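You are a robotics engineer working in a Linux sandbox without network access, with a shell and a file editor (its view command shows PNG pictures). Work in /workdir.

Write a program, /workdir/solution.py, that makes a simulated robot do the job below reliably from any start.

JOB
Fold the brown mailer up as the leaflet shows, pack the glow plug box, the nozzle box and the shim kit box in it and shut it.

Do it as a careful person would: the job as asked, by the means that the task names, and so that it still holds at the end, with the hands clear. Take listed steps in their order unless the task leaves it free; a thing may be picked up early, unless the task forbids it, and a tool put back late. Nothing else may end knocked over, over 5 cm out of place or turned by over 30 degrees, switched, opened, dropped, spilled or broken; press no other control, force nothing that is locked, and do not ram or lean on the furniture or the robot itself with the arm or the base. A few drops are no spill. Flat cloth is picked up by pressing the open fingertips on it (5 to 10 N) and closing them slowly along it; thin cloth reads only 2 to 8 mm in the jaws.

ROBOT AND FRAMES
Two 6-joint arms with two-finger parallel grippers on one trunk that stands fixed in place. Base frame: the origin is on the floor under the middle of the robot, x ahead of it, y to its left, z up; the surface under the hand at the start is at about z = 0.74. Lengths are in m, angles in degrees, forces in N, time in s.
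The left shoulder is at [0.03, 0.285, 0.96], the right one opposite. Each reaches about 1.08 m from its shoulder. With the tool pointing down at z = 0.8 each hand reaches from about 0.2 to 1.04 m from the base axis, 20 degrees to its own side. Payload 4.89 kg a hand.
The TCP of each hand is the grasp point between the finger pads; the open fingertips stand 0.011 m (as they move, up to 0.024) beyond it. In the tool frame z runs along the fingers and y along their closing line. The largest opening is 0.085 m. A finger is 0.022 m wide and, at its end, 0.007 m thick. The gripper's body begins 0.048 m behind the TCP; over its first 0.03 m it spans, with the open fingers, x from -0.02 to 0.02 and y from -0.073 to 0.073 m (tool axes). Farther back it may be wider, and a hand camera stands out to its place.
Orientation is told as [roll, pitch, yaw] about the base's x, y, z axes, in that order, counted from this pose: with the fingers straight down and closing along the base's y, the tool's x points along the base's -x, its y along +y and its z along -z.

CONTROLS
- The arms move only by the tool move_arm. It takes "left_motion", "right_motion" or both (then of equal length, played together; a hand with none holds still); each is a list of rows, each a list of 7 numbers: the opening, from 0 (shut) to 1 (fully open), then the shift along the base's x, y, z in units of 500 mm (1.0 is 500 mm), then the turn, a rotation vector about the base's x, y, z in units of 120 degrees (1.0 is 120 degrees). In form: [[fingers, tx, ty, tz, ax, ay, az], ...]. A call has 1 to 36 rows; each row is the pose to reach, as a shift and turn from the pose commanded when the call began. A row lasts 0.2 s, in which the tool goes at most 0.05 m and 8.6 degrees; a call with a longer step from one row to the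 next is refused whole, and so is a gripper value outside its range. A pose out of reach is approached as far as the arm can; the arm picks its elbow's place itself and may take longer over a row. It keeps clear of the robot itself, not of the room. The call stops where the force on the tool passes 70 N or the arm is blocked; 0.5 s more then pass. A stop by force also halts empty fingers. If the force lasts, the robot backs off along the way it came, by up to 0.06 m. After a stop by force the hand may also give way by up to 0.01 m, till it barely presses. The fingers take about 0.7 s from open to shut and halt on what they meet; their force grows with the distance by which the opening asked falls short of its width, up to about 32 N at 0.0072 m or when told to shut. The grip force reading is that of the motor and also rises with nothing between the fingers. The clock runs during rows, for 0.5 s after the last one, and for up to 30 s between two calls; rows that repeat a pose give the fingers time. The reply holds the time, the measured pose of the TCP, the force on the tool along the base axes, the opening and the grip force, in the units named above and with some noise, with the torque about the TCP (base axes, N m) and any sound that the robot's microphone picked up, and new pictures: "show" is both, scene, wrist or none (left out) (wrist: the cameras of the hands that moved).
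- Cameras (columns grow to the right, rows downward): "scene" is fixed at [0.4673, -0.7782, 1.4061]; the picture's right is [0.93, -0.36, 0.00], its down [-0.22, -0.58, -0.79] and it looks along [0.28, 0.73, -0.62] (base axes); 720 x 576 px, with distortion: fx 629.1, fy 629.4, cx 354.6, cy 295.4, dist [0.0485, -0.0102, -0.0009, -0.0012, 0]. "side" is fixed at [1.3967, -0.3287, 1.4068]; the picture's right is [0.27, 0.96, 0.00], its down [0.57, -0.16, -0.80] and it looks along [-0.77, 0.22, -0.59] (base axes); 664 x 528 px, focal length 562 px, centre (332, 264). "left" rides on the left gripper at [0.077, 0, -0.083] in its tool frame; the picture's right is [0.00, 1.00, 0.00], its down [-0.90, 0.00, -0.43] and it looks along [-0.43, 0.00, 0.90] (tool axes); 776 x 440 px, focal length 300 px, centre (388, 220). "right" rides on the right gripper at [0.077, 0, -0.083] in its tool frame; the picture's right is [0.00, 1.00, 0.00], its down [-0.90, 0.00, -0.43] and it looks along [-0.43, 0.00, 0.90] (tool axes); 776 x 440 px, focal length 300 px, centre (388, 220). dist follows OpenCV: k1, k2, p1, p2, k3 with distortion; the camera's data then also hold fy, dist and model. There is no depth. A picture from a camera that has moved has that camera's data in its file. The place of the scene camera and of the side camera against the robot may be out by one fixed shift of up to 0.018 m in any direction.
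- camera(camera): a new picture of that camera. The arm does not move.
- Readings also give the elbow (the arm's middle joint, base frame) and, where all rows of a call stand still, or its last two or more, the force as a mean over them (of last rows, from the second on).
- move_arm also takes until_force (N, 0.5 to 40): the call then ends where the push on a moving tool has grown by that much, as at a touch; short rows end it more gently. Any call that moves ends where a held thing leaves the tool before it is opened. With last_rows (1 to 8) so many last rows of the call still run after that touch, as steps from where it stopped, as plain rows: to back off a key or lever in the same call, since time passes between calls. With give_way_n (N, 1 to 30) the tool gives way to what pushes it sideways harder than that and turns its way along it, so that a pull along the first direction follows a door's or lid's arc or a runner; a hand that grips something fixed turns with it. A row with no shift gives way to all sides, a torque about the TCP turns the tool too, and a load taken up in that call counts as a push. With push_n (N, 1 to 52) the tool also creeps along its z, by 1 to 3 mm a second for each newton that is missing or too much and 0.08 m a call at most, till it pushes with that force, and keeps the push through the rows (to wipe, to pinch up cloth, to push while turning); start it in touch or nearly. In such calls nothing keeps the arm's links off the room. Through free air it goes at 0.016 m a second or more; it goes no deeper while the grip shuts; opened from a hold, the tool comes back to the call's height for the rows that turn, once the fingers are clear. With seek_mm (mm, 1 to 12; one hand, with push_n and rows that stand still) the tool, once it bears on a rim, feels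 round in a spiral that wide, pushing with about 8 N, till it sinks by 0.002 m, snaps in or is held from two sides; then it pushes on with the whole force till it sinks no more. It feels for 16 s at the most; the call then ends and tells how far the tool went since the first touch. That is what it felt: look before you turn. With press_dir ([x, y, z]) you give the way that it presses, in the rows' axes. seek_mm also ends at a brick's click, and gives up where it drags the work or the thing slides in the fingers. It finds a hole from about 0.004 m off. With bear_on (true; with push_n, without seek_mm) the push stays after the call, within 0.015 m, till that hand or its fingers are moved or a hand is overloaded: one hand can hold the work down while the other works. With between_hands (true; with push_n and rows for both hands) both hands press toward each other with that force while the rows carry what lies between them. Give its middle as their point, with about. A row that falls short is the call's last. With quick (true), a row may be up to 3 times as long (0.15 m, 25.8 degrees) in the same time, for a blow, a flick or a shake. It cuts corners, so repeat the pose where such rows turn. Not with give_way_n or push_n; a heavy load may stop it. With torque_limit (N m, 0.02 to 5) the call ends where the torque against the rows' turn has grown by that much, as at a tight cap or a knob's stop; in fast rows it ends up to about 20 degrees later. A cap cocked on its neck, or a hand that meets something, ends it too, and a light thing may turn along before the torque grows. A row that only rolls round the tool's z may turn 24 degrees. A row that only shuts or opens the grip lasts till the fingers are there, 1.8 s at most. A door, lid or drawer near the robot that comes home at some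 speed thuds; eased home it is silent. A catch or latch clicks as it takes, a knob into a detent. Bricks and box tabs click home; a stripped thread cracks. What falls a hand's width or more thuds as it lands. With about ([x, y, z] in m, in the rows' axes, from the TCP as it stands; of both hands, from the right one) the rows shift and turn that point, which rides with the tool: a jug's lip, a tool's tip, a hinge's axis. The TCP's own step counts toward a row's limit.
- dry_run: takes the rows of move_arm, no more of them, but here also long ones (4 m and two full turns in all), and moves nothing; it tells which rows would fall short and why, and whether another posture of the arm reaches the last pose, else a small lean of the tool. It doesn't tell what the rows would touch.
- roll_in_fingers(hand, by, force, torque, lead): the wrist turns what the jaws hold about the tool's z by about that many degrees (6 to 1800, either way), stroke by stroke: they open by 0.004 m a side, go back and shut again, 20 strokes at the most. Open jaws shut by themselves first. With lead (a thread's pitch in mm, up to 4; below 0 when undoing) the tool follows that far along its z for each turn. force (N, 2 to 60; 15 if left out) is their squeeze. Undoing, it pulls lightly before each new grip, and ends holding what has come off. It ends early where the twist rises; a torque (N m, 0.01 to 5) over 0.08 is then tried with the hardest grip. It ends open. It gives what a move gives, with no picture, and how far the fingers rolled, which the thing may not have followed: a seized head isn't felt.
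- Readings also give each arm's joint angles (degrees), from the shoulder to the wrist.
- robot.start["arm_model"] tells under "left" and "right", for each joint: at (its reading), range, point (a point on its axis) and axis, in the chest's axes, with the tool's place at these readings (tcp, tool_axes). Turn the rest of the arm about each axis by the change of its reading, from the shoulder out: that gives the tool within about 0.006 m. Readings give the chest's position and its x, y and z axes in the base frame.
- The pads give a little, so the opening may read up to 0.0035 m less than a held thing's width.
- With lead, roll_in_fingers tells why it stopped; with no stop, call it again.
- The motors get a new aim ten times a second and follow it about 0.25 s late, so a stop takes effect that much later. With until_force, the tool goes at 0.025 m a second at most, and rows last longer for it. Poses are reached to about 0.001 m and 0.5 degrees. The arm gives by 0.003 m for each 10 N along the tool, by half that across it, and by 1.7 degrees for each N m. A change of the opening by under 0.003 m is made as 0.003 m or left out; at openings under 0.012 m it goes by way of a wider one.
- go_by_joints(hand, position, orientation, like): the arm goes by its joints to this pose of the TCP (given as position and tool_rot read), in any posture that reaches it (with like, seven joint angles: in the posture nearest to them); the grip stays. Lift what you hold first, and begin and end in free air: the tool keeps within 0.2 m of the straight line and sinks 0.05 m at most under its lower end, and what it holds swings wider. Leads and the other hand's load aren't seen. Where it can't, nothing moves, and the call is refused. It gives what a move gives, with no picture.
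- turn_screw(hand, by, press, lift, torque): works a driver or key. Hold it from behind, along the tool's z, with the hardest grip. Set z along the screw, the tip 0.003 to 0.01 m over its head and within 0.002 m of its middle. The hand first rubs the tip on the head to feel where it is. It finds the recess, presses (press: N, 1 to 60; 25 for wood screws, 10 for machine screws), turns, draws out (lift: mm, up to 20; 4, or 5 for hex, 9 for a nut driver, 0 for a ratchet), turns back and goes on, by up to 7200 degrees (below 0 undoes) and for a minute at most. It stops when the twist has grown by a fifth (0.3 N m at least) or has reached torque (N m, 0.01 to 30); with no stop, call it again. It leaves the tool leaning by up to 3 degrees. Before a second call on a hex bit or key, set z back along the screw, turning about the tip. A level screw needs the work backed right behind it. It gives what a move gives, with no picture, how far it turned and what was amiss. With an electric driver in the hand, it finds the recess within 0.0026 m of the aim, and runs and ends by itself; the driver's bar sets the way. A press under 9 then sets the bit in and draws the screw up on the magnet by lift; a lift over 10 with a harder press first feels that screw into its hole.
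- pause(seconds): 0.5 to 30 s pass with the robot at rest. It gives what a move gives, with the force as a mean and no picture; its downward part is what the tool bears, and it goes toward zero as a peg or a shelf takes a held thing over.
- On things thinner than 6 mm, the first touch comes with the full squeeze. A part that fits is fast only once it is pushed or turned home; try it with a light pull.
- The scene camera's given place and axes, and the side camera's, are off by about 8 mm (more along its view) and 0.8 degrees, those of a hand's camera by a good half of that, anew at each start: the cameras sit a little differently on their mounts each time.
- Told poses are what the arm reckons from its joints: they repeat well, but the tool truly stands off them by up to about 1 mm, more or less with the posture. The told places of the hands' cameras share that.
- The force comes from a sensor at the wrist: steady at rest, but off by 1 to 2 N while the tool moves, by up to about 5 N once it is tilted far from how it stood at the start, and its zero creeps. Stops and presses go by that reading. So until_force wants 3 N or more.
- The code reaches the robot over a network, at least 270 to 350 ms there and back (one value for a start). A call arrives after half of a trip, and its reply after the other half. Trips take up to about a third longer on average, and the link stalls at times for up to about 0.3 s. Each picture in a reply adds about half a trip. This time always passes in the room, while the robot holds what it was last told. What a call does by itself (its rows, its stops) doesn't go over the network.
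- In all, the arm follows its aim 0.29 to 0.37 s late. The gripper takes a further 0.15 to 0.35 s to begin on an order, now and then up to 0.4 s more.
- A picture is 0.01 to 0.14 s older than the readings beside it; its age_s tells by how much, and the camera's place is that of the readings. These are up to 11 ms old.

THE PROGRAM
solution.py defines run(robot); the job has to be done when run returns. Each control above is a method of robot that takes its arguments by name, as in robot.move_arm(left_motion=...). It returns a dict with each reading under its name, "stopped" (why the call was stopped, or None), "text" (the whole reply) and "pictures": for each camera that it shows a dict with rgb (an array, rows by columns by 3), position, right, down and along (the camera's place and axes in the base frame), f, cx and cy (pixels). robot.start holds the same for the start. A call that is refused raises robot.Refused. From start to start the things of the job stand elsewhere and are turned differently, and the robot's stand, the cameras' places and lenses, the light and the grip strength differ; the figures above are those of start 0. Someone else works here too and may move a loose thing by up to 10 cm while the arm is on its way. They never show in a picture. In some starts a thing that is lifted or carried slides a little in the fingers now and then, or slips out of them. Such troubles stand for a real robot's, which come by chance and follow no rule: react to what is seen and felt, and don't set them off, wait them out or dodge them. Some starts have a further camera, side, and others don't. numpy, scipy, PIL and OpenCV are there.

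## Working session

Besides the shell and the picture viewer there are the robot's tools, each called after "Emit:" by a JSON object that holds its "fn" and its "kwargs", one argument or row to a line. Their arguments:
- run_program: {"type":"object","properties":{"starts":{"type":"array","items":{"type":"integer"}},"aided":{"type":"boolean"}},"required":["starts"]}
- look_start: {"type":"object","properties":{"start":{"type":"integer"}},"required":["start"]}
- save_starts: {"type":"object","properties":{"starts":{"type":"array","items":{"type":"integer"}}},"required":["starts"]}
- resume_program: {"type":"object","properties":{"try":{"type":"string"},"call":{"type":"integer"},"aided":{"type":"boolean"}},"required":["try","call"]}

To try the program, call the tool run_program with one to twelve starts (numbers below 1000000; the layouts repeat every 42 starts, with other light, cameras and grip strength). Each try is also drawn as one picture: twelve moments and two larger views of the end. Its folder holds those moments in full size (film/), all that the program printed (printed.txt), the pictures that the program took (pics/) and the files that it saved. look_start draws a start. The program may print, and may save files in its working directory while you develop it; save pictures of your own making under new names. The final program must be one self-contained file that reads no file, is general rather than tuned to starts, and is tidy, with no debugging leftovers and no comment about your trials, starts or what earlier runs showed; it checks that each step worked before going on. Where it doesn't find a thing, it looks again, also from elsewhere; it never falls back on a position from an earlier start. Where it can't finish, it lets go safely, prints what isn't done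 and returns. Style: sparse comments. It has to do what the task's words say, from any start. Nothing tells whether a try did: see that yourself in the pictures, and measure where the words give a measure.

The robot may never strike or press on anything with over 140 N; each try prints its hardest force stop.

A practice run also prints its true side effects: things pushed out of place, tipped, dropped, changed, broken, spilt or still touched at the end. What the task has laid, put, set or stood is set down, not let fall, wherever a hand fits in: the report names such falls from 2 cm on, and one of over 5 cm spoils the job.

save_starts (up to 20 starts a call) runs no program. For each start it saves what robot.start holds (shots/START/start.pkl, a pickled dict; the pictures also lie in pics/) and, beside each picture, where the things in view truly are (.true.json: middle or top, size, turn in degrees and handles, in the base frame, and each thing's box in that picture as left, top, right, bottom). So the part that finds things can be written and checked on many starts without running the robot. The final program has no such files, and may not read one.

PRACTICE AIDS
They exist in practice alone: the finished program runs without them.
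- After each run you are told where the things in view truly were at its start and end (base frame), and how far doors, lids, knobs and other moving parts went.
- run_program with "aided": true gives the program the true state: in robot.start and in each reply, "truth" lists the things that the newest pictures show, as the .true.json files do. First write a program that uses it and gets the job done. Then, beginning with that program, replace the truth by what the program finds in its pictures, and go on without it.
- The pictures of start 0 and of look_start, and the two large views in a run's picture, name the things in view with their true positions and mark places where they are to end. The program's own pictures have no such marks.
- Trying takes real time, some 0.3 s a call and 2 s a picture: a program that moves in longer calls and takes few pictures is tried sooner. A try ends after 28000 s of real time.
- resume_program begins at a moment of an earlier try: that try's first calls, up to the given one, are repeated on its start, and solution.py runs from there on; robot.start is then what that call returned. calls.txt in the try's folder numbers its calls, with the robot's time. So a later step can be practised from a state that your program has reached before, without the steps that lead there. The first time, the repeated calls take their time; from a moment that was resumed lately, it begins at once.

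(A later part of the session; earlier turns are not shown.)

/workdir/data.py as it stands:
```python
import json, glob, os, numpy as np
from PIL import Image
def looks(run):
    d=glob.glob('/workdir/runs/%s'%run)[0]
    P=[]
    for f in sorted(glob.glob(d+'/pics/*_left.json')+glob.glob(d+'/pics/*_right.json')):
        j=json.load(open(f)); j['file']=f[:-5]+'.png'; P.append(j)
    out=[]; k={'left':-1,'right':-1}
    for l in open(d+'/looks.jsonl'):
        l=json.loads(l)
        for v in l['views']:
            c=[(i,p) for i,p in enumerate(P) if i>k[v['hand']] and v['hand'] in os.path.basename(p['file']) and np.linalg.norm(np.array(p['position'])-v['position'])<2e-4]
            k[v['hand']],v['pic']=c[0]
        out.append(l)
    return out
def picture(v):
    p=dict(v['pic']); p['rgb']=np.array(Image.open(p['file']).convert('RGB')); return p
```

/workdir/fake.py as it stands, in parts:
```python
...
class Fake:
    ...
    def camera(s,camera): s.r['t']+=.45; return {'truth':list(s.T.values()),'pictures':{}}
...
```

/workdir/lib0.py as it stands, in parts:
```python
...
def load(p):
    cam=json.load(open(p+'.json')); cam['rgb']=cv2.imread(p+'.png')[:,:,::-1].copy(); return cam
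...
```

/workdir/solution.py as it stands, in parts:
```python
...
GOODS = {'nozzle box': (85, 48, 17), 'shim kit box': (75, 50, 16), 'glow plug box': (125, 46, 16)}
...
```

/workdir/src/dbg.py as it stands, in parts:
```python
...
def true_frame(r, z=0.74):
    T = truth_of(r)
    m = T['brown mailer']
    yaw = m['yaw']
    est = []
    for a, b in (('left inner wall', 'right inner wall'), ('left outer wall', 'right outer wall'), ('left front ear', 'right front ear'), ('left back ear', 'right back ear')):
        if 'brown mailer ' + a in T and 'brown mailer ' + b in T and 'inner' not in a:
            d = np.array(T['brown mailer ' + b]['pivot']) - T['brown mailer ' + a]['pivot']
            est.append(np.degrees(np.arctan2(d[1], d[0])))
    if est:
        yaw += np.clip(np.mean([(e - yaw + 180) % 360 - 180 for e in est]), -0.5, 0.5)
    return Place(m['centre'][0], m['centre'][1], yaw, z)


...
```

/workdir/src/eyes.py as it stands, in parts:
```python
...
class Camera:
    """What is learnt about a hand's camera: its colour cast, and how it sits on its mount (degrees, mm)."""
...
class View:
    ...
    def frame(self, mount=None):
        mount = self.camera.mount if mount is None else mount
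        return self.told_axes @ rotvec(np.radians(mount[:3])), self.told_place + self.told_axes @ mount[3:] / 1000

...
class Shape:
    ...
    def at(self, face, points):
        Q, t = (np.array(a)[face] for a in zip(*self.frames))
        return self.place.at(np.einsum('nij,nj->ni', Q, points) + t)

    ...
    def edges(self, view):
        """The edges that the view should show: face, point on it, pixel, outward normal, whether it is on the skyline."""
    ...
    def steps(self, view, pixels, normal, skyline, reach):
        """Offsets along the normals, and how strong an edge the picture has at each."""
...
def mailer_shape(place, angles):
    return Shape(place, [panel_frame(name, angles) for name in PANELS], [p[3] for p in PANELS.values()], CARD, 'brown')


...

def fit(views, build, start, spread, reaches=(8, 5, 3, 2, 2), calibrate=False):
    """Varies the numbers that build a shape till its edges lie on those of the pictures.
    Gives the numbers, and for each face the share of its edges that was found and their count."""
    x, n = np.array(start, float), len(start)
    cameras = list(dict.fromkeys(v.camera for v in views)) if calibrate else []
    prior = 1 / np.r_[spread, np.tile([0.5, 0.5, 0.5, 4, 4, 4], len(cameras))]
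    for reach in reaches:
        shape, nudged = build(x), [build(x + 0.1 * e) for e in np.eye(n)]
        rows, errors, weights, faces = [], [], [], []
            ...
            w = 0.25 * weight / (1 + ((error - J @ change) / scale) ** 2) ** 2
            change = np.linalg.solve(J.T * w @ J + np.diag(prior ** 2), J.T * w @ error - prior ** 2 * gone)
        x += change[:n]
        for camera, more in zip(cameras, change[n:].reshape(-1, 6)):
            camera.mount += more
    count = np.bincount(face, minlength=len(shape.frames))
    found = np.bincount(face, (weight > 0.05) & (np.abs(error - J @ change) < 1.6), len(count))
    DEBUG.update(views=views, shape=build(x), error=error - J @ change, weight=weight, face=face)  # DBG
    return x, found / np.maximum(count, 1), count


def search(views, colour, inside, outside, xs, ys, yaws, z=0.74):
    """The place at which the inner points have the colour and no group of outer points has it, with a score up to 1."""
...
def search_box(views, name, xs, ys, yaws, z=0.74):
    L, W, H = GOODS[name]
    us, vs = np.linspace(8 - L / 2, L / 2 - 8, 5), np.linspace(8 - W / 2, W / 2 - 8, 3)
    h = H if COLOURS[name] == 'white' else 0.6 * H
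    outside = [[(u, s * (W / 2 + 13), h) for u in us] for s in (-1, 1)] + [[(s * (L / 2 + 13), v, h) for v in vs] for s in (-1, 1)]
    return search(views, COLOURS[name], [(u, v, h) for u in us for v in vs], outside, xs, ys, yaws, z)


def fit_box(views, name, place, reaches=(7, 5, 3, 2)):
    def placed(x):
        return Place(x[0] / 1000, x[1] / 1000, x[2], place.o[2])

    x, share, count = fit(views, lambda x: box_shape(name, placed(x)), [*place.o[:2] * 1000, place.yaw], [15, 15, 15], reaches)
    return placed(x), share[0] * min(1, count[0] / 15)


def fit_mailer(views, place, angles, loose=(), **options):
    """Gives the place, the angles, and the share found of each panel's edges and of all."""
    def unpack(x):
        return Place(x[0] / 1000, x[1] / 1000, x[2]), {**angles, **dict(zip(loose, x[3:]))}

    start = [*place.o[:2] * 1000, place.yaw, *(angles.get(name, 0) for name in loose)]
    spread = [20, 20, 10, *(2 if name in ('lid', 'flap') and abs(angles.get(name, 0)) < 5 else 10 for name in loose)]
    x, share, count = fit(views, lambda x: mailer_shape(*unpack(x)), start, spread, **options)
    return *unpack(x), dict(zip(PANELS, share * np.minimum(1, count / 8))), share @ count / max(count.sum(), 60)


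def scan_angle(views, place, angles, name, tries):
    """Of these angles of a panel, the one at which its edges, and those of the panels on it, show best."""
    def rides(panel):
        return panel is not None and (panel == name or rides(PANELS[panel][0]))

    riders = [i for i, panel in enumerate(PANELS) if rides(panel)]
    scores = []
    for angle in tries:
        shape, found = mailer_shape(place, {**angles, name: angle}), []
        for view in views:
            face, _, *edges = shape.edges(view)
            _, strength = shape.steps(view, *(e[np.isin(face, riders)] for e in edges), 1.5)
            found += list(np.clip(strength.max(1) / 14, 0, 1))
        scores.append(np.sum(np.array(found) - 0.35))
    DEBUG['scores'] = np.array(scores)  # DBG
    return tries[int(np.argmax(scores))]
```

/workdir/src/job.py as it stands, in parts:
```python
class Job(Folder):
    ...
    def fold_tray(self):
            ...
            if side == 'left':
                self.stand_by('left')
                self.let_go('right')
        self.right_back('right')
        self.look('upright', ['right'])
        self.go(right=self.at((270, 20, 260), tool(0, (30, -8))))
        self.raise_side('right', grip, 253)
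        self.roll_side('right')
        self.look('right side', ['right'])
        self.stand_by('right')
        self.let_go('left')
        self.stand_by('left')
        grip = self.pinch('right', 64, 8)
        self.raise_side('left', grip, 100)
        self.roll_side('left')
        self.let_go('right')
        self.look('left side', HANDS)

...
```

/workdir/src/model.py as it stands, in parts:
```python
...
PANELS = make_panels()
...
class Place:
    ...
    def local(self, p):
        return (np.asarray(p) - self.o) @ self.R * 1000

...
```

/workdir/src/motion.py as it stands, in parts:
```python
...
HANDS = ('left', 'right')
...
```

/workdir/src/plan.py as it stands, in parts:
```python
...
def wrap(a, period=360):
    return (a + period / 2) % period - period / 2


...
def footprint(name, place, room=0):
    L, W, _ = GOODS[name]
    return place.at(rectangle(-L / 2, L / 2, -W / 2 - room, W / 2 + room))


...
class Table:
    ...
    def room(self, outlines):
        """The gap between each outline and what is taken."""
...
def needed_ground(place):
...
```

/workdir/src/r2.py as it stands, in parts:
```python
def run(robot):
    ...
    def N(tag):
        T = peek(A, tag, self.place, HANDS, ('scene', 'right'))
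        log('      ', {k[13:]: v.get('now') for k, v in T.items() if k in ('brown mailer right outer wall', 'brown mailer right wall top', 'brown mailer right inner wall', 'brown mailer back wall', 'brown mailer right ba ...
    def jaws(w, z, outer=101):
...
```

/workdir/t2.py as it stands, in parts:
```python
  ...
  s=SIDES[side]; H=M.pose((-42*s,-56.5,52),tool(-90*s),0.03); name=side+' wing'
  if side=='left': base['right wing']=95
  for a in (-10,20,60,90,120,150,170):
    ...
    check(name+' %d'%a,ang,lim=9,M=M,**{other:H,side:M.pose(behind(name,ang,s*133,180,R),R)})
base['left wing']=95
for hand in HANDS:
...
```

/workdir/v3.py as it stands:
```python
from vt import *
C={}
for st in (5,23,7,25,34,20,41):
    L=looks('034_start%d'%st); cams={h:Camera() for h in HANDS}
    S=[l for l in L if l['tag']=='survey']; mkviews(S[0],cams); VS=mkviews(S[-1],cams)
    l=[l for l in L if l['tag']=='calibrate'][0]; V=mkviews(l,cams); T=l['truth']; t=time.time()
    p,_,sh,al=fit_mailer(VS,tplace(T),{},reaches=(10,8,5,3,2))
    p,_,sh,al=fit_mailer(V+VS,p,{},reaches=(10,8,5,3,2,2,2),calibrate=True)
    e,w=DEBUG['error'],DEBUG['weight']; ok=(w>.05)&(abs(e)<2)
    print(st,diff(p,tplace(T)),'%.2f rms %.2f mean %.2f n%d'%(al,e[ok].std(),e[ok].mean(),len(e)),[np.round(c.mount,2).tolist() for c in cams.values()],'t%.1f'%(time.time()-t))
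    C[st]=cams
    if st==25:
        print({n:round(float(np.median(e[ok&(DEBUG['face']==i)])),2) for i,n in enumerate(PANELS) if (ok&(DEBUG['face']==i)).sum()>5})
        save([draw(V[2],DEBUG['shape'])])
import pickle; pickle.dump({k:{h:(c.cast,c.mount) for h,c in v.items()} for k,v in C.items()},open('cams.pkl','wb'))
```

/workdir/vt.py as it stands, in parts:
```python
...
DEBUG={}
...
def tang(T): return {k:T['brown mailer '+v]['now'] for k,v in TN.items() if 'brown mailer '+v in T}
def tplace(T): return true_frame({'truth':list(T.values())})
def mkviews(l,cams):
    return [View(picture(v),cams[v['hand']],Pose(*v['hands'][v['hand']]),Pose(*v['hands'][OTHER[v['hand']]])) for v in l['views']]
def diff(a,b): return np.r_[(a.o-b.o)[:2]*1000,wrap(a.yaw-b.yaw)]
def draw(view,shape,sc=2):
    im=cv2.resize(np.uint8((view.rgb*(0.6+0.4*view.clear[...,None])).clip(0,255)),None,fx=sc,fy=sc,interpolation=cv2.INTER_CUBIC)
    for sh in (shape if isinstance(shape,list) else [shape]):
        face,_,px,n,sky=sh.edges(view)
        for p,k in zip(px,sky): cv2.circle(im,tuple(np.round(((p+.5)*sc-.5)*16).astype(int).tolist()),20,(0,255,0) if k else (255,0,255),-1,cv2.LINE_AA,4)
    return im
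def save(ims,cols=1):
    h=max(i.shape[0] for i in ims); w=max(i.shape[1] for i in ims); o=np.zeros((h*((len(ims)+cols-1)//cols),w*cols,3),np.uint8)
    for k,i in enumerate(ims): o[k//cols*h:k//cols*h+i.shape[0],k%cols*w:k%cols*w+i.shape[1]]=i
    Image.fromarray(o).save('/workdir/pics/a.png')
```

View /workdir/pics/a.png

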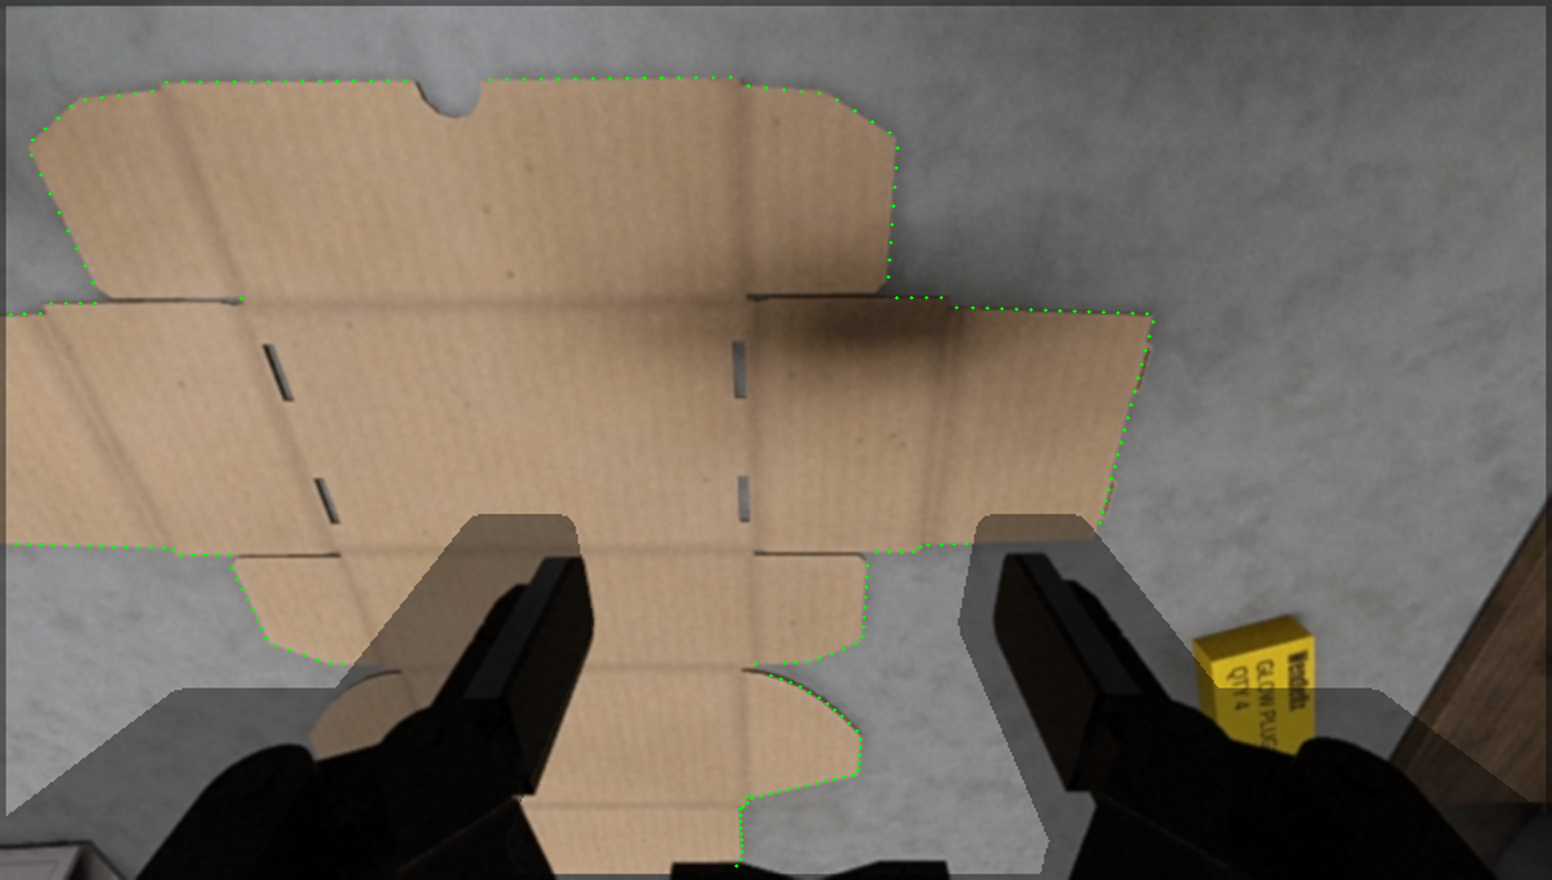

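```bash
cd /workdir; cat > v4.py <<'E'
from vt import *
import pickle
C=pickle.load(open('cams.pkl','rb'))
def both(**k): return {s+' '+n.replace('_',' '):v for n,v in k.items() for s in HANDS}
def one(s,**k): return {s+' '+n.replace('_',' '):v for n,v in k.items()}
STEP={'front':({'front':86,**both(front_ear=-26)},['front','left front ear','right front ear']),
'back':({'back':79,**both(back_ear=-14)},['back','lid','front','left front ear','right front ear','left back ear','right back ear']),
'left ears':({'front':90,'back':73,**one('left',front_ear=88,back_ear=86)},['back','lid','left front ear','left back ear']),
'right ears':(one('right',front_ear=88,back_ear=86),['back','lid','right front ear','right back ear']),
'upright':({'back':87},['back','lid']),
'right side':(one('right',front_ear=90,back_ear=90,outer=90,top=90,inner=90),['back','lid','right outer']),
'left side':(one('left',front_ear=90,back_ear=90,outer=90,top=90,inner=90),['back','lid','left outer']),
'packed':({},['back','lid']),
'wings':(both(wing=90),['back','lid','left wing','right wing']),
'flap':({'flap':52,'lid':-3},['lid','flap']),
'shut':({'flap':90,'lid':90},['lid'])}
ims=[]
for st in map(int,sys.argv[1].split(',')):
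    L=looks('034_start%d'%st); cams={h:Camera() for h in HANDS}
    for h in HANDS: cams[h].cast,cams[h].mount=C[st][h]
    ang={}
    for l in L:
        tag=l['tag'].split(' ')[0] if l['tag'].startswith('packed') else l['tag']
        if tag=='calibrate': p=tplace(l['truth'])
        if tag not in STEP: continue
        V=mkviews(l,cams); T=l['truth']; t=time.time(); TA=tang(T)
        new,loose=STEP[tag]; ang.update(new)
        p,ang,sh,al=fit_mailer(V,p,ang,loose)
        print(st,tag,diff(p,tplace(T)),'%.2f'%al,' '.join('%s %.1f/%s(%.1f)'%(''.join(w[0] for w in n.split()) if ' ' in n else n,ang[n],TA.get(n,'-'),sh[n]) for n in loose),'t%.1f'%(time.time()-t))
        if len(sys.argv)>2 and tag in sys.argv[2].split(','): ims+=[draw(v,DEBUG['shape'])[:800,300:1250] for v in V[:1]]
if ims: save(ims,2)
E
python3 v4.py 25,20,34 "back,right ears,wings,flap" | cut -c1-220;  python3 v4.py 23 | head -7 | cut -c1-220; python3 v4.py 25 "back,right ears,wings,flap" >/dev/null
```

```text
25 front [ 0.6  0.4 -0. ] 0.96 front 83.2/85.8(0.9) lfe -23.8/-26.7(0.9) rfe -24.2/-26.7(0.9) t0.1
25 back [-0.2 -0.  -0. ] 0.58 back 79.4/-(1.0) lid -0.0/1.4(0.0) front 77.3/77.5(0.8) lfe -24.9/-26.5(0.7) rfe -25.2/-26.5(0.6) lbe -15.3/-16.8(0.4) rbe -14.2/-16.8(0.5) t0.1
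25 left ears [-0.  -0.8 -0. ] 0.85 back 73.9/73.4(1.0) lid 0.0/1.1(0.4) lfe 88.6/88.2(0.6) lbe 85.7/86.7(0.9) t0.1
25 right ears [ 1.   1.7 -0. ] 0.84 back 76.2/76.3(0.7) lid 0.1/-0.2(0.4) rfe 89.5/89.1(0.9) rbe 85.2/86.0(1.0) t0.1
25 upright [ 0.4  1.6 -0.1] 0.79 back 88.5/88.1(0.7) lid -0.1/1.3(0.2) t0.1
25 right side [0.5 1.1 0. ] 0.79 back 88.3/87.9(0.7) lid -0.3/1.2(0.5) ro 88.7/-(0.8) t0.1
25 left side [-0.2  1.9 -0.3] 0.78 back 89.3/-(0.8) lid -0.1/0.8(0.6) lo 90.8/89.6(0.3) t0.1
25 packed [-0.   1.7 -0.2] 0.78 back 89.2/-(0.8) lid 0.6/0.8(0.5) t0.1
25 packed [-0.1  1.8 -0.2] 0.75 back 89.1/-(0.7) lid 0.8/0.8(0.6) t0.1
25 packed [-0.   1.8 -0.3] 0.75 back 88.6/-(0.7) lid -0.3/-1.5(0.6) t0.1
25 wings [ 0.4  1.2 -0. ] 0.70 back 89.2/-(0.7) lid -1.3/-1.4(0.3) lw 94.6/93.3(0.6) rw 90.5/91.4(0.7) t0.1
25 flap [ 0.3 -0.2  0.1] 0.62 lid -3.5/-4.1(0.2) flap 51.5/52.5(0.8) t0.1
25 shut [0.3 1.1 0.1] 0.76 lid 96.3/91.4(0.8) t0.1
20 front [ 1.3  0.5 -0.1] 0.96 front 83.7/86.4(0.9) lfe -26.4/-28.8(0.9) rfe -26.6/-28.8(0.9) t0.1
20 back [ 0.3  1.4 -0.1] 0.59 back 83.8/-(1.0) lid -0.3/1.4(0.0) front 78.6/78.3(0.0) lfe -28.1/-28.7(0.7) rfe -27.7/-28.7(0.8) lbe -15.4/-15.5(0.5) rbe -13.0/-15.5(0.9) t0.1
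20 left ears [ 1.5 -1.2 -0. ] 0.89 back 73.1/72.6(1.0) lid 0.1/0.9(0.4) lfe 89.2/88.7(0.5) lbe 84.0/84.6(1.0) t0.1
20 right ears [ 0.9  1.1 -0. ] 0.93 back 72.2/72.2(0.9) lid 0.1/-0.1(0.4) rfe 88.5/88.3(0.9) rbe 84.5/84.9(1.0) t0.1
20 upright [ 0.9  1.5 -0. ] 0.86 back 88.1/87.8(0.7) lid -0.1/1.3(0.4) t0.1
20 right side [0.6 1.2 0.1] 0.86 back 88.6/88.0(0.9) lid -0.5/1.1(0.5) ro 89.1/-(0.8) t0.1
20 left side [ 0.8  0.9 -0.2] 0.80 back 89.4/-(0.8) lid 0.9/0.9(0.5) lo 90.3/89.6(0.7) t0.1
20 packed [ 1.   0.9 -0.2] 0.76 back 89.1/-(0.7) lid 1.3/0.9(0.5) t0.1
20 packed [ 0.9  0.8 -0.2] 0.76 back 89.1/-(0.6) lid 1.2/0.9(0.6) t0.1
20 packed [ 0.9  0.9 -0.2] 0.81 back 88.6/-(0.8) lid -0.3/-1.5(0.7) t0.1
20 wings [ 0.7  1.4 -0. ] 0.70 back 89.4/-(0.6) lid -1.4/-1.4(0.2) lw 93.4/92.2(0.6) rw 91.2/91.9(0.7) t0.1
20 flap [ 1.4 -0.4 -0.1] 0.62 lid -3.1/-3.5(0.3) flap 51.2/52.0(0.8) t0.1
20 shut [0.7 1.  0.3] 0.71 lid 98.2/91.4(0.5) t0.1
34 front [ 0.1 -0.6 -0.1] 0.96 front 83.9/86.6(0.9) lfe -24.8/-28.1(0.9) rfe -25.6/-28.1(0.9) t0.1
34 back [-0.4 -0.9 -0.2] 0.81 back 87.9/-(1.0) lid 0.5/1.4(0.5) front 77.8/78.0(0.0) lfe -25.9/-27.8(0.7) rfe -26.9/-27.8(0.7) lbe -19.2/-18.2(1.0) rbe -19.2/-18.2(0.7) t0.1
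34 left ears [ 0.6 -2.   0.1] 0.86 back 73.0/73.0(1.0) lid 0.5/1.0(0.2) lfe 88.5/88.2(0.6) lbe 83.6/84.1(0.9) t0.1
34 right ears [ 1.3 -0.1 -0.1] 0.91 back 73.1/73.4(0.9) lid 0.5/-0.2(0.4) rfe 89.3/88.7(0.9) rbe 86.3/86.8(1.0) t0.1
34 upright [ 0.6  0.4 -0.2] 0.84 back 88.8/88.6(0.7) lid 0.2/1.3(0.5) t0.1
34 right side [0.6 0.  0.1] 0.86 back 88.2/88.0(0.9) lid 0.1/1.2(0.5) ro 88.8/-(0.8) t0.1
34 left side [ 0.5  0.7 -0.1] 0.82 back 89.1/-(0.9) lid 0.7/1.1(0.7) lo 90.8/89.6(0.3) t0.1
23 front [0.3 0.  0. ] 0.96 front 83.5/86.1(0.9) lfe -24.3/-27.4(0.9) rfe -24.9/-27.4(0.9) t0.1
23 back [-0.3  0.9  0. ] 0.79 back 84.4/-(1.0) lid 0.6/1.4(0.5) front 78.9/78.8(0.0) lfe -26.2/-27.4(0.7) rfe -26.0/-27.4(0.7) lbe -13.9/-12.3(0.7) rbe -13.6/-12.3(1.0) t0.1
23 left ears [ 0.5 -0.4  0.1] 0.90 back 72.9/72.7(1.0) lid 0.4/1.1(0.4) lfe 88.8/88.0(0.6) lbe 84.6/85.5(0.9) t0.1
23 right ears [ 1.   1.4 -0.1] 0.95 back 72.2/72.1(1.0) lid 0.7/0.4(0.4) rfe 89.8/89.4(0.9) rbe 86.7/87.3(1.0) t0.1
23 upright [ 0.7  1.3 -0.1] 0.91 back 85.3/85.2(1.0) lid 0.6/1.4(0.2) t0.1
23 right side [ 1.4  1.2 -0. ] 0.68 back 82.6/82.6(0.9) lid 1.0/1.0(0.4) ro 90.5/-(0.2) t0.1
23 left side [ 0.3  0.7 -0.1] 0.55 back 82.3/-(0.8) lid 1.4/0.9(0.7) lo 94.7/49.0(0.1) t0.1
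```

View /workdir/pics/a.png

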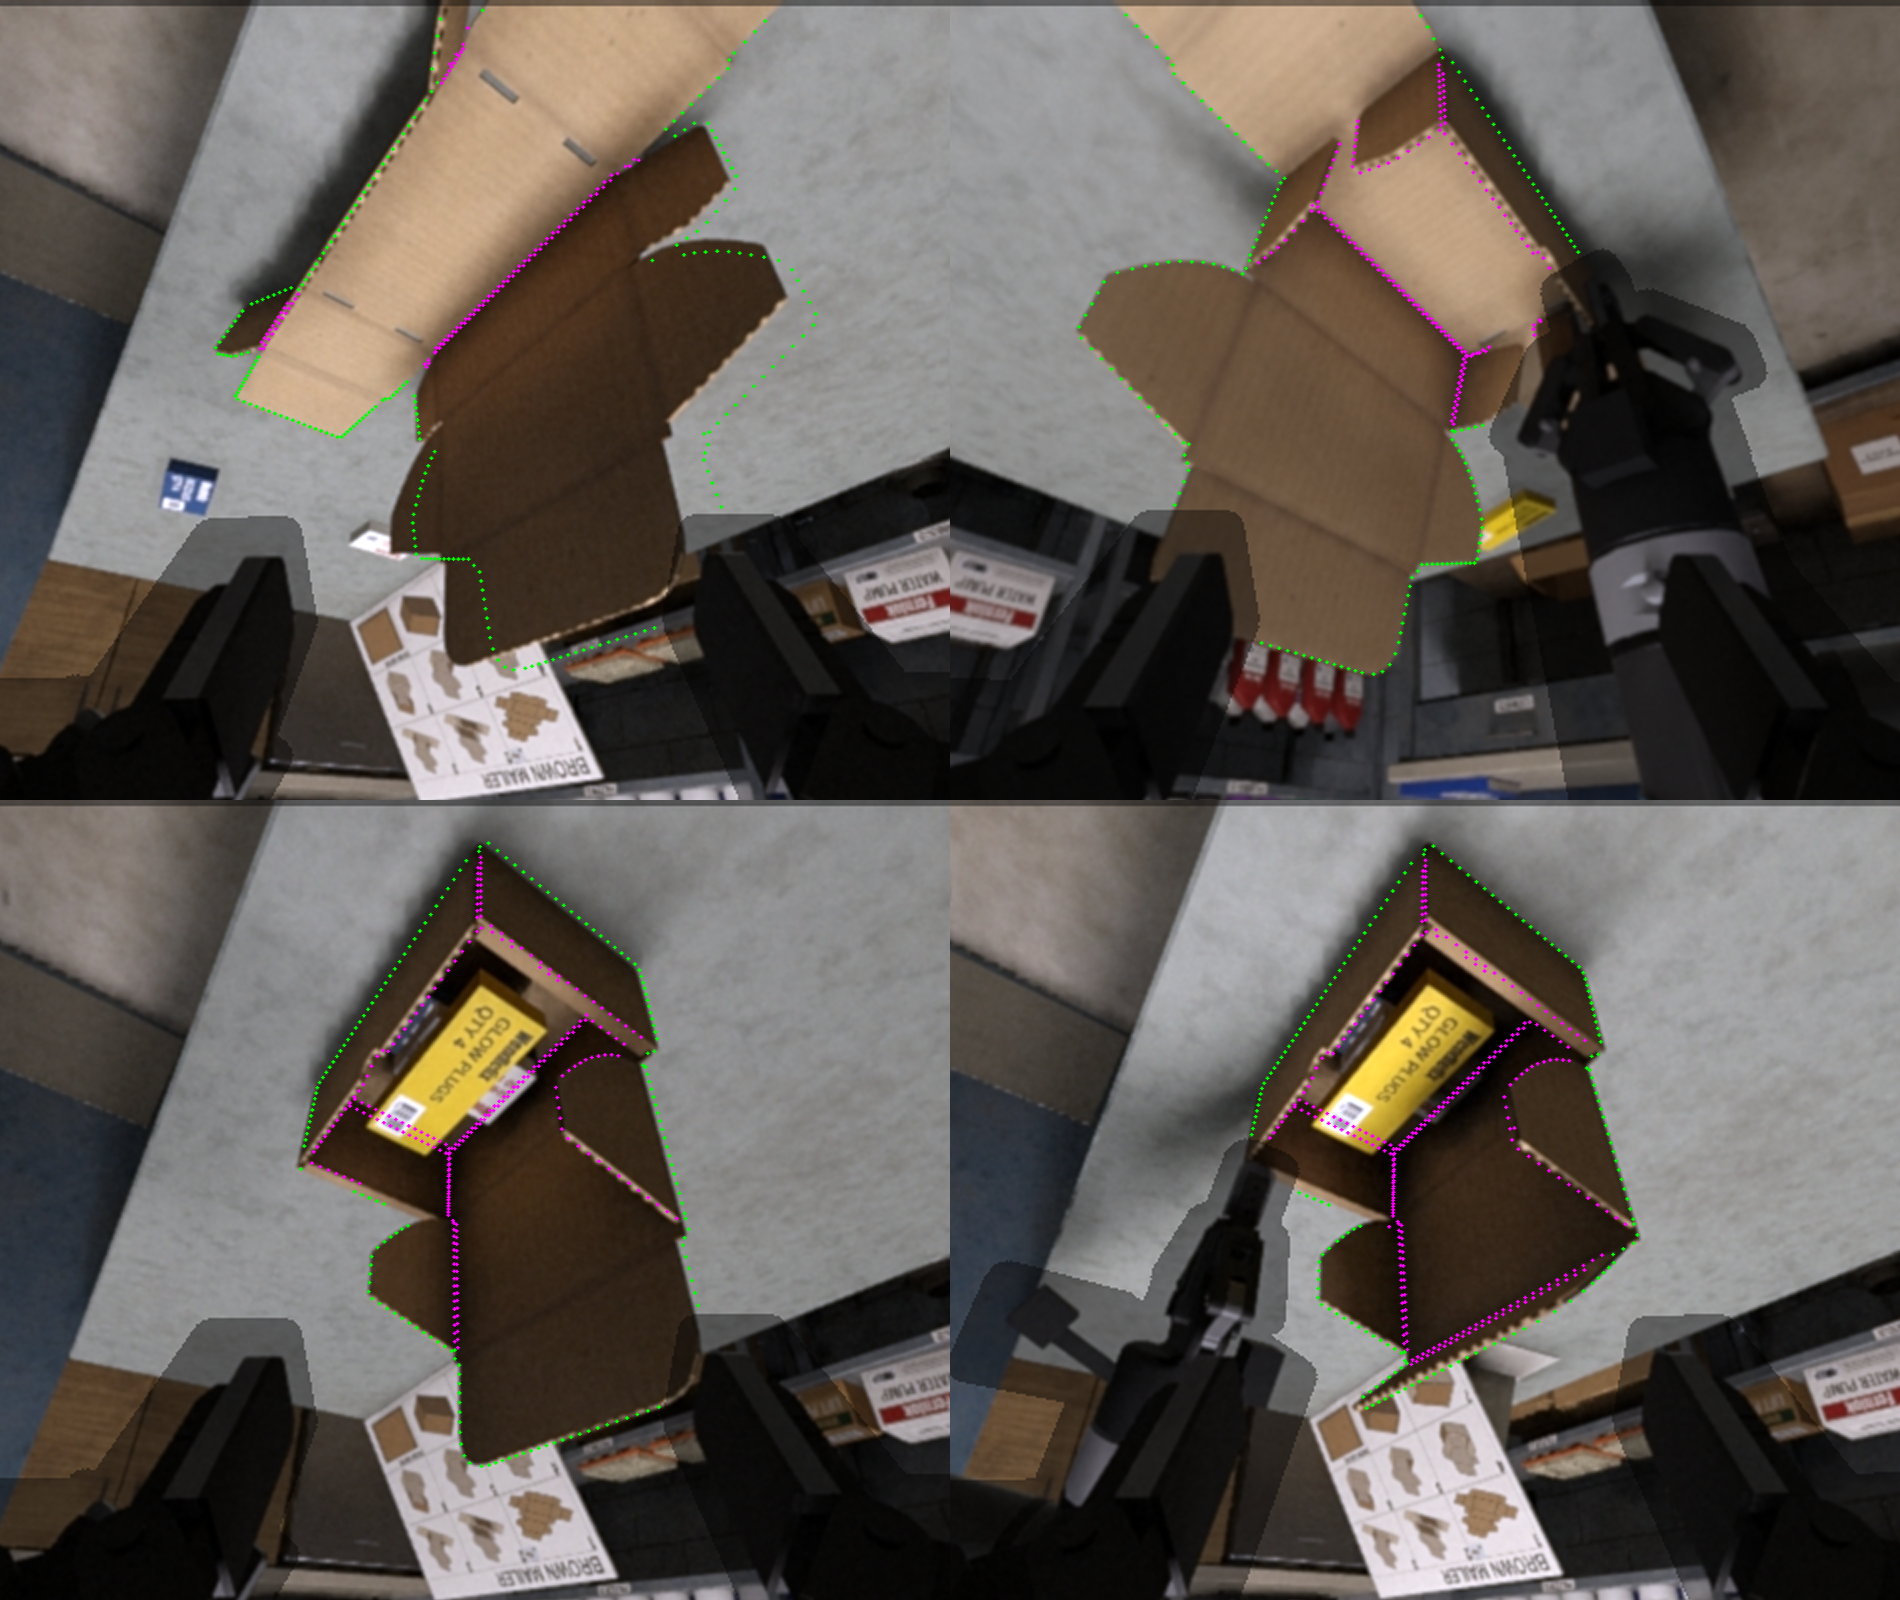

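```bash
cd /workdir
cat > v5.py <<'E'
from vt import *
T=json.load(open('all_truth.json'))
for k,t in (T.items()):
    m=t['brown mailer']; P=Place(*m['centre'][:2],m['yaw']); G={n:Place(*t[n]['centre'][:2],t[n]['yaw']) for n in GOODS}
    ng=needed_ground(P); s=''; flag=False
    for n,g in G.items():
        side=1 if g.o[1]>0 else -1
        r=np.hypot(g.o[0]-0.06,g.o[1]-0.42*side); park=ng.room([footprint(n,g)])[0]<0.012
        f=('P' if park else '')+('R' if r>0.865 else '')+('D' if g.o[1]<-0.335 else '')
        s+=' %s(%.2f,%.2f)%s'%(n[0],*g.o[:2],f)
    print(k,'M(%.2f,%.2f,%d)'%(*P.o[:2],P.yaw),s,end=' |' if int(k)%2==0 else '\n')
E
python3 v5.py
```

```text
0 M(0.67,0.05,-77)  n(0.62,-0.29) s(0.72,-0.31) g(0.75,0.28)P |1 M(0.64,0.03,-103)  n(0.70,-0.38)D s(0.72,-0.28) g(0.72,0.35)P
2 M(0.68,-0.01,-89)  n(0.78,-0.35)D s(0.61,-0.31) g(0.87,0.31)P |3 M(0.59,-0.04,-71)  n(0.70,-0.33) s(0.78,-0.21) g(0.79,0.39)P
4 M(0.75,0.10,-121)  n(0.53,-0.19)P s(0.73,-0.35)D g(0.61,0.38)P |5 M(0.66,0.03,116)  n(0.67,-0.51)D s(0.74,-0.29) g(0.89,0.24)P
6 M(0.73,0.14,-119)  n(0.66,-0.18)P s(0.75,-0.33) g(0.76,0.42)P |7 M(0.56,0.01,-123)  n(0.63,-0.30) s(0.77,-0.32) g(0.77,0.34)P
8 M(0.70,0.03,-74)  n(0.73,-0.38)D s(0.89,-0.18) g(0.79,0.30)P |9 M(0.65,0.13,178)  n(0.58,-0.37)D s(0.74,-0.30) g(0.69,0.33)P
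10 M(0.62,0.00,-83)  n(0.82,-0.20) s(0.74,-0.37)D g(0.82,0.29)P |11 M(0.71,-0.02,-89)  n(0.56,-0.34) s(0.69,-0.35)D g(0.67,0.32)P
12 M(0.65,-0.04,-88)  n(0.59,-0.39)D s(0.77,-0.25) g(0.75,0.34)P |13 M(0.65,-0.09,-113)  n(0.81,-0.34)D s(0.65,-0.45)D g(0.94,0.13)PR
14 M(0.66,0.01,-92)  n(0.70,-0.40)D s(0.54,-0.32) g(0.65,0.39)P |15 M(0.67,0.00,-95)  n(0.85,-0.20)P s(0.76,-0.33) g(0.74,0.34)P
16 M(0.58,0.06,-65)  n(0.49,-0.30) s(0.64,-0.25)P g(0.72,0.31)P |17 M(0.72,-0.03,4)  n(0.59,-0.36)D s(0.74,-0.24) g(0.60,0.31)P
18 M(0.57,0.03,-66)  n(0.54,-0.24)P s(0.56,-0.40)D g(0.83,0.42)P |19 M(0.57,-0.00,-121)  n(0.60,-0.33) s(0.74,-0.33) g(0.83,0.32)P
20 M(0.78,0.11,175)  n(0.75,-0.34)D s(0.56,-0.23)P g(0.67,0.32)P |21 M(0.59,-0.06,-107)  n(0.65,-0.41)D s(0.81,-0.32) g(0.70,0.27)P
22 M(0.54,-0.02,-79)  n(0.49,-0.29)P s(0.70,-0.20)P g(0.85,0.25)P |23 M(0.67,-0.11,39)  n(0.70,-0.50)D s(0.77,-0.33) g(0.64,0.28)P
24 M(0.72,-0.04,-95)  n(0.61,-0.45)D s(0.86,-0.31) g(0.88,0.25)P |25 M(0.78,0.03,96)  n(0.57,-0.30) s(0.81,-0.30) g(0.80,0.39)P
26 M(0.58,0.00,-122)  n(0.50,-0.41)D s(0.69,-0.30) g(0.69,0.34)P |27 M(0.77,-0.07,98)  n(0.64,-0.47)D s(0.49,-0.33) g(0.67,0.24)P
28 M(0.65,-0.01,-54)  n(0.62,-0.35)D s(0.77,-0.38)D g(0.79,0.33)P |29 M(0.60,0.01,-68)  n(0.55,-0.33) s(0.72,-0.34)D g(0.76,0.36)P
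30 M(0.76,0.03,-17)  n(0.66,-0.28) s(0.82,-0.23) g(0.79,0.44) |31 M(0.54,-0.02,-82)  n(0.58,-0.37)D s(0.70,-0.30) g(0.80,0.20)P
32 M(0.57,-0.07,-40)  n(0.66,-0.39)D s(0.78,-0.34)D g(0.54,0.32)P |33 M(0.61,0.07,-100)  n(0.68,-0.28) s(0.62,-0.40)D g(0.84,0.26)P
34 M(0.53,-0.05,-76)  n(0.54,-0.41)D s(0.70,-0.38)D g(0.77,0.24)P |35 M(0.73,0.02,-89)  n(0.64,-0.33) s(0.80,-0.33) g(0.73,0.38)P
36 M(0.74,0.10,120)  n(0.59,-0.36)D s(0.73,-0.39)D g(0.62,0.39)P |37 M(0.62,0.02,-65)  n(0.67,-0.43)D s(0.59,-0.32) g(0.65,0.40)P
38 M(0.58,-0.00,-65)  n(0.51,-0.31) s(0.72,-0.32) g(0.82,0.23)P |39 M(0.62,-0.11,-105)  n(0.59,-0.42)D s(0.72,-0.42)D g(0.92,0.27)PR
40 M(0.75,0.02,164)  n(0.58,-0.29)P s(0.81,-0.30) g(0.74,0.33)P |41 M(0.67,-0.04,-12)  n(0.65,-0.53)D s(0.58,-0.34)D g(0.58,0.32)P
```

```bash
cd /workdir; cp src/fold.py old/fold_v2.py; cp src/job.py old/job_v2.py; cp src/dbg.py old/dbg_v2.py
python3 - <<'E'
s=open('/workdir/src/eyes.py').read()
i=s.index("def scan_angle")
s=s[:i]+'''def likeliest(views, place, angles, options):
    """Of these settings of some creases, the one whose edges show best."""
    def rides(panel):
        return panel is not None and (panel in options[0] or rides(PANELS[panel][0]))

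    riders = [i for i, panel in enumerate(PANELS) if rides(panel)]
    scores = []
    for option in options:
        shape, score = mailer_shape(place, {**angles, **option}), 0
        for view in views:
            face, _, *edges = shape.edges(view)
            _, strength = shape.steps(view, *(e[np.isin(face, riders)] for e in edges), 1.5)
            score += np.sum(np.clip(strength.max(1) / 14, 0, 1) - 0.35)
        scores.append(score)
    DEBUG['scores'] = np.array(scores)  # DBG
    return options[int(np.argmax(scores))]


def side_angles(side, outer=90, top=90, inner=90):
    return {side + ' outer': outer, side + ' top': top, side + ' inner': inner}


def settings(name):
    """The states in which a panel may be met."""
    if name.endswith('outer'):
        side = name.split()[0]
        return ([side_angles(side)] + [side_angles(side, a, 41, 65) for a in range(30, 80, 2)]
                + [side_angles(side, a, 0, 0) for a in range(0, 70, 2)])
    span = {'front': (0, 110, 2), 'back': (0, 105, 1), 'lid': (-10, 93, 1), 'flap': (0, 110, 2)}.get(name, (-40, 125, 3))
    return [{name: a} for a in range(*span)]


def read_mailer(views, place, angles, unsure):
    """Place and angles of the mailer near this place, and the share of its edges that bear them out."""
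    place = fit_mailer(views, place, angles, reaches=(10, 6, 3))[0]
    for name in unsure:
        angles = {**angles, **likeliest(views, place, angles, settings(name))}
    loose = [name for name in PANELS if name in unsure or name in ('front', 'back', 'lid') and 60 < angles.get(name, 0)]
    return fit_mailer(views, place, angles, loose, reaches=(6, 4, 3, 2, 2))


def search_mailer(view, place, angles):
    """Where the mailer has gone from this place, as far as one view tells."""
    shape = mailer_shape(place, angles)
    face, points, _, normal, skyline = shape.edges(view)
    some = np.flatnonzero(skyline)[::3]
    rim, out = shape.at(face[some], points[some]), 0.009 * normal[some] @ view.frame()[0][:, :2].T
    shifts = np.arange(-0.135, 0.136, 0.009)
    return search([view], 'brown', place.local(rim - out), [place.local(rim + out)],
                  place.o[0] + shifts, place.o[1] + shifts, place.yaw + np.arange(-40, 41, 4))[0]
'''
s=s.replace("""    Gives the numbers, and for each face the share of its edges that was found and their count.\"\"\"""","""    Gives the numbers, and for each face how many of its edge points were found and how many were sought.\"\"\"""")
s=s.replace("    return x, found / np.maximum(count, 1), count","    return x, found, count")
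s=s.replace("x, share, count = fit(views, lambda x: box","x, found, count = fit(views, lambda x: box").replace("return placed(x), share[0] * min(1, count[0] / 15)","return placed(x), found[0] / max(count[0], 15)")
s=s.replace('''    """Gives the place, the angles, and the share found of each panel's edges and of all."""\n''','')
s=s.replace("""    spread = [20, 20, 10, *(2 if name in ('lid', 'flap') and abs(angles.get(name, 0)) < 5 else 10 for name in loose)]
    x, share, count = fit(views, lambda x: mailer_shape(*unpack(x)), start, spread, **options)
    return *unpack(x), dict(zip(PANELS, share * np.minimum(1, count / 8))), share @ count / max(count.sum(), 60)""",
"""    x, found, count = fit(views, lambda x: mailer_shape(*unpack(x)), start, [20, 20, 10] + [5] * len(loose), **options)
    return *unpack(x), found.sum() / max(count.sum(), 60)""")
s=s.replace("""def fit_mailer(""","""def find_box(views, name, around, reach):
    \"\"\"The box's place within this reach of a point, at that point's level, or None.\"\"\"
    shifts = np.arange(-reach, reach, 0.008 if reach > 0.2 else 0.005)
    place, score = search_box(views, name, around[0] + shifts, around[1] + shifts, np.arange(0, 180, 12), around[2])
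    DEBUG['box'] = (round(float(score), 2),)  # DBG
    if score > 0.55:
        fits = [fit_box(views, name, Place(*place.o[:2], place.yaw + a, around[2])) for a in (0, -7, 7)]
        DEBUG['box'] += (round(max(f[1] for f in fits), 2),)  # DBG
        return max(fits, key=lambda f: f[1])[0]


def fit_mailer(""")
s=s.replace("reaches=(7, 5, 3, 2)):","reaches=(10, 7, 5, 3, 2)):")
open('/workdir/src/eyes.py','w').write(s)
E
cat > v6.py <<'E'
from vt import *
import pickle
C=pickle.load(open('cams.pkl','rb'))
def both(**k): return {s+' '+n.replace('_',' '):v for n,v in k.items() for s in HANDS}
def one(s,**k): return {s+' '+n.replace('_',' '):v for n,v in k.items()}
STEP={'front':({'front':86,**both(front_ear=-26)},['front']),
'back':({'back':86,'front':78,**both(back_ear=-14)},['back']),
'left ears':({'front':90,'back':73,**one('left',front_ear=88,back_ear=86)},['back','left front ear','left back ear']),
'right ears':(one('right',front_ear=88,back_ear=86),['back','right front ear','right back ear']),
'upright':({'back':87},['back']),
'right side':(one('right',front_ear=90,back_ear=90,outer=90,top=90,inner=90),['back','right outer']),
'left side':(one('left',front_ear=90,back_ear=90,outer=90,top=90,inner=90),['left outer']),
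'wings':(both(wing=90),['left wing','right wing']),
'flap':({'flap':52,'lid':-3},['lid','flap']),
'shut':({'flap':90,'lid':90},['lid','left wing','right wing'])}
rs=np.random.RandomState(0)
for st in map(int,sys.argv[1].split(',')):
    L=looks('034_start%d'%st); cams={h:Camera() for h in HANDS}
    for h in HANDS: cams[h].cast,cams[h].mount=C[st][h]
    ang={}; lev=2.8
    for l in L:
        tag=l['tag']; T=l['truth']; t=time.time(); TA=tang(T)
        if tag=='calibrate': p=tplace(T)
        if tag.split()[0] in('over','held','packed') and 'b' in sys.argv[2]:
            n=tag.split(' ',1)[1]; V=mkviews(l,cams)
            if n not in T: print(st,tag,'no truth'); continue
            z=T[n]['centre'][2]-GOODS[n][2]/2000; tp=Place(*T[n]['centre'][:2],T[n]['yaw'],z)
            q=find_box(V,n,tp.o+[.013,-.011,0],0.13 if tag[0]=='o' else .05)
            d='None' if q is None else diff(q,tp)
            if q is not None: d[2]=wrap(d[2],180)
            print(st,tag[:11],d,DEBUG['box'],'t%.1f'%(time.time()-t),end=' | ' if tag[0]!='p' else '\n')
        if tag not in STEP or 'm' not in sys.argv[2]: continue
        V=mkviews(l,cams)
        new,loose=STEP[tag]; ang.update(new)
        p,ang,al=read_mailer(V,p,ang,loose)
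        s='%d %s %s %.2f '%(st,tag,diff(p,tplace(T)),al)+' '.join('%s %.1f/%s'%(''.join(w[0] for w in n.split()) if ' ' in n else n,ang[n],TA.get(n,'-')) for n in loose)+' t%.1f'%(time.time()-t)
        if 's' in sys.argv[2]:
            a=rs.rand()*6.28; w=Place(p.o[0]+.09*np.cos(a),p.o[1]+.09*np.sin(a),p.yaw+rs.randn()*10)
            s+=' | wrong %.2f'%fit_mailer(V,w,ang)[2]
            for v in V:
                q=search_mailer(v,w,ang); q,_,al=fit_mailer(V,q,ang,reaches=(10,6,3,2)); s+=' %s %.2f'%(diff(q,p),al)
        print(s)
E
python3 v6.py 25,7 ms | cut -c1-200; python3 v6.py 25,20,5,34 b
```

```text
25 front [ 0.7  0.4 -0. ] 0.94 front 83.1/85.8 t0.9 | wrong 0.13 [ 0. -0.  0.] 0.94 [ 0. -0.  0.] 0.94
25 back [-0.  -0.7  0. ] 0.79 back 87.7/- t1.6 | wrong 0.09 [ 0.   0.2 -0. ] 0.78 [ 0.   0.2 -0. ] 0.78
25 left ears [ 0.1 -0.9 -0. ] 0.86 back 73.9/73.4 lfe 86.4/88.2 lbe 85.4/86.7 t1.7 | wrong 0.14 [-0.  0.  0.] 0.85
25 right ears [ 1.1  1.8 -0. ] 0.85 back 76.2/76.3 rfe 87.5/89.1 rbe 84.9/86.0 t1.7 | wrong 0.07 [ 0. -0. -0.] 0.84
25 upright [ 0.4  1.6 -0.1] 0.80 back 88.4/88.1 t0.8 | wrong 0.02 [ 0.  0. -0.] 0.79
25 right side [ 0.5  1.1 -0. ] 0.79 back 88.1/87.9 ro 88.8/- t1.2 | wrong 0.22 [-0. -0.  0.] 0.78
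25 left side [ 0.   1.9 -0.3] 0.75 lo 90.8/89.6 t0.9 | wrong 0.21 [ 0. -0. -0.] 0.75 [ 0. -0. -0.] 0.75
25 wings [0.5 1.2 0. ] 0.67 lw 93.4/93.3 rw 89.3/91.4 t1.6 | wrong 0.09 [-0. -0.  0.] 0.67 [-0. -0.  0.] 0.67
25 flap [ 0.4 -0.2  0. ] 0.61 lid -2.9/-4.1 flap 51.0/52.5 t1.3 | wrong 0.18 [-0.  0.  0.] 0.61
25 shut [0.5 0.5 0.1] 0.70 lid 92.5/91.4 lw -44.4/93.3 rw -43.8/89.9 t3.0 | wrong 0.16 [ 0.  -0.1  0. ] 0.64 [ 0. -0.  0.] 0.64
7 front [ 0.1 -0.4 -0.1] 0.94 front 83.2/85.9 t0.9 | wrong 0.04 [ 0.  0. -0.] 0.94 [-0.  0. -0.] 0.94
7 back [ 0.2 -0.  -0.2] 0.85 back 84.9/- t1.6 | wrong 0.07 [-0. -0.  0.] 0.85 [-0. -0.  0.] 0.85
7 left ears [ 0.1 -0.2 -0. ] 0.88 back 71.8/71.4 lfe 86.2/87.9 lbe 85.4/86.5 t1.5 | wrong 0.11 [ 0. -0. -0.] 0.88
7 right ears [ 0.8  0.9 -0.3] 0.94 back 72.5/72.3 rfe 88.1/89.1 rbe 86.0/86.5 t1.5 | wrong 0.11 [-0. -0.  0.] 0.94
7 upright [ 1.1  0.9 -0.1] 0.89 back 86.0/85.3 t0.8 | wrong 0.12 [-0. -0.  0.] 0.89
7 right side [ 0.2  0.2 -0.4] 0.86 back 83.4/82.8 ro 47.7/- t1.3 | wrong 0.15 [-0.  0.  0.] 0.86
7 left side [ 0.5 -0.1 -0. ] 0.82 lo 43.6/- t1.0 | wrong 0.07 [-0. -0. -0.] 0.82 [-0. -0. -0.] 0.82
7 wings [-3.7 -4.1 -9.5] 0.25 lw 61.3/71.6 rw 62.0/10.3 t1.7 | wrong 0.12 [4.2 3.8 9.7] 0.49 [4.7 0.9 9.7] 0.42
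7 flap [ 0.4 -2.9 -6.5] 0.29 lid 70.6/0.1 flap 107.6/- t1.2 | wrong 0.13 [-0.   4.2  6.4] 0.44
7 shut [ 1.5 -2.   0.2] 0.52 lid 39.5/45.6 lw 29.2/21.8 rw 16.4/10.3 t2.8 | wrong 0.09 [ 0.  0. -0.] 0.52 [ 0.  0. -0.] 0.52
25 over glow p [-1.2  0.   0.4] (1.0, np.float64(1.0)) t0.2 | 25 over nozzle [ 0.5 -0.   0.5] (1.0, np.float64(1.0)) t0.2 | 25 held nozzle [-3.1 11.2 19.9] (0.57, np.float64(0.22)) t0.1 | 25 packed nozz [ 2.6 -0.5 -0.3] (0.9, np.float64(0.89)) t0.1
25 over shim k None (0.55,) t0.1 | 25 held shim k None (0.4,) t0.1 | 25 packed shim [-0.3  0.5  0.1] (0.99, np.float64(1.0)) t0.1
25 over glow p [ 8.   3.2 -0.2] (1.0, np.float64(0.81)) t0.2 | 25 held glow p [-0.2 -0.3  0. ] (0.63, np.float64(0.51)) t0.1 | 25 packed glow [-0.2  0.6  0.1] (0.94, np.float64(1.0)) t0.1
20 over shim k [ 0.3 -0.9  0.2] (0.97, np.float64(1.0)) t0.2 | 20 over glow p [ 0.3  0.2 -0.3] (1.0, np.float64(1.0)) t0.2 | 20 over nozzle [1.1 1.  0.2] (1.0, np.float64(0.96)) t0.2 | 20 held nozzle None (0.52,) t0.1 | 20 packed nozz [ 3.9 -0.1 -0.5] (0.91, np.float64(0.91)) t0.1
20 over shim k [ 0.7 -0.6  0.3] (0.78, np.float64(0.98)) t0.1 | 20 held shim k None (0.45,) t0.1 | 20 packed shim [ 1.1 -0.1  0.1] (1.0, np.float64(1.0)) t0.1
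20 over glow p [0.4 0.4 0. ] (1.0, np.float64(1.0)) t0.1 | 20 held glow p [ 1.5 -0.4  0.4] (0.62, np.float64(0.51)) t0.1 | 20 packed glow [1.1 0.2 0.3] (0.94, np.float64(1.0)) t0.1
5 over glow p [0.2 0.8 0.1] (1.0, np.float64(1.0)) t0.2 | 5 over nozzle [0.7 0.4 0.1] (1.0, np.float64(0.89)) t0.2 | 5 held nozzle None (0.5,) t0.1 | 5 packed nozz [ 1.  -0.3 -0.4] (0.93, np.float64(0.95)) t0.1
5 over shim k [ 0.7 -0.8 -0.1] (0.62, np.float64(1.0)) t0.2 | 5 held shim k None (0.47,) t0.1 | 5 packed shim [ 1.8 -0.7  0. ] (0.97, np.float64(1.0)) t0.1
5 over glow p [1.8 1.  0.2] (1.0, np.float64(1.0)) t0.1 | 34 over glow p [-0.7 -1.   0.4] (0.94, np.float64(1.0)) t0.2 | 
```

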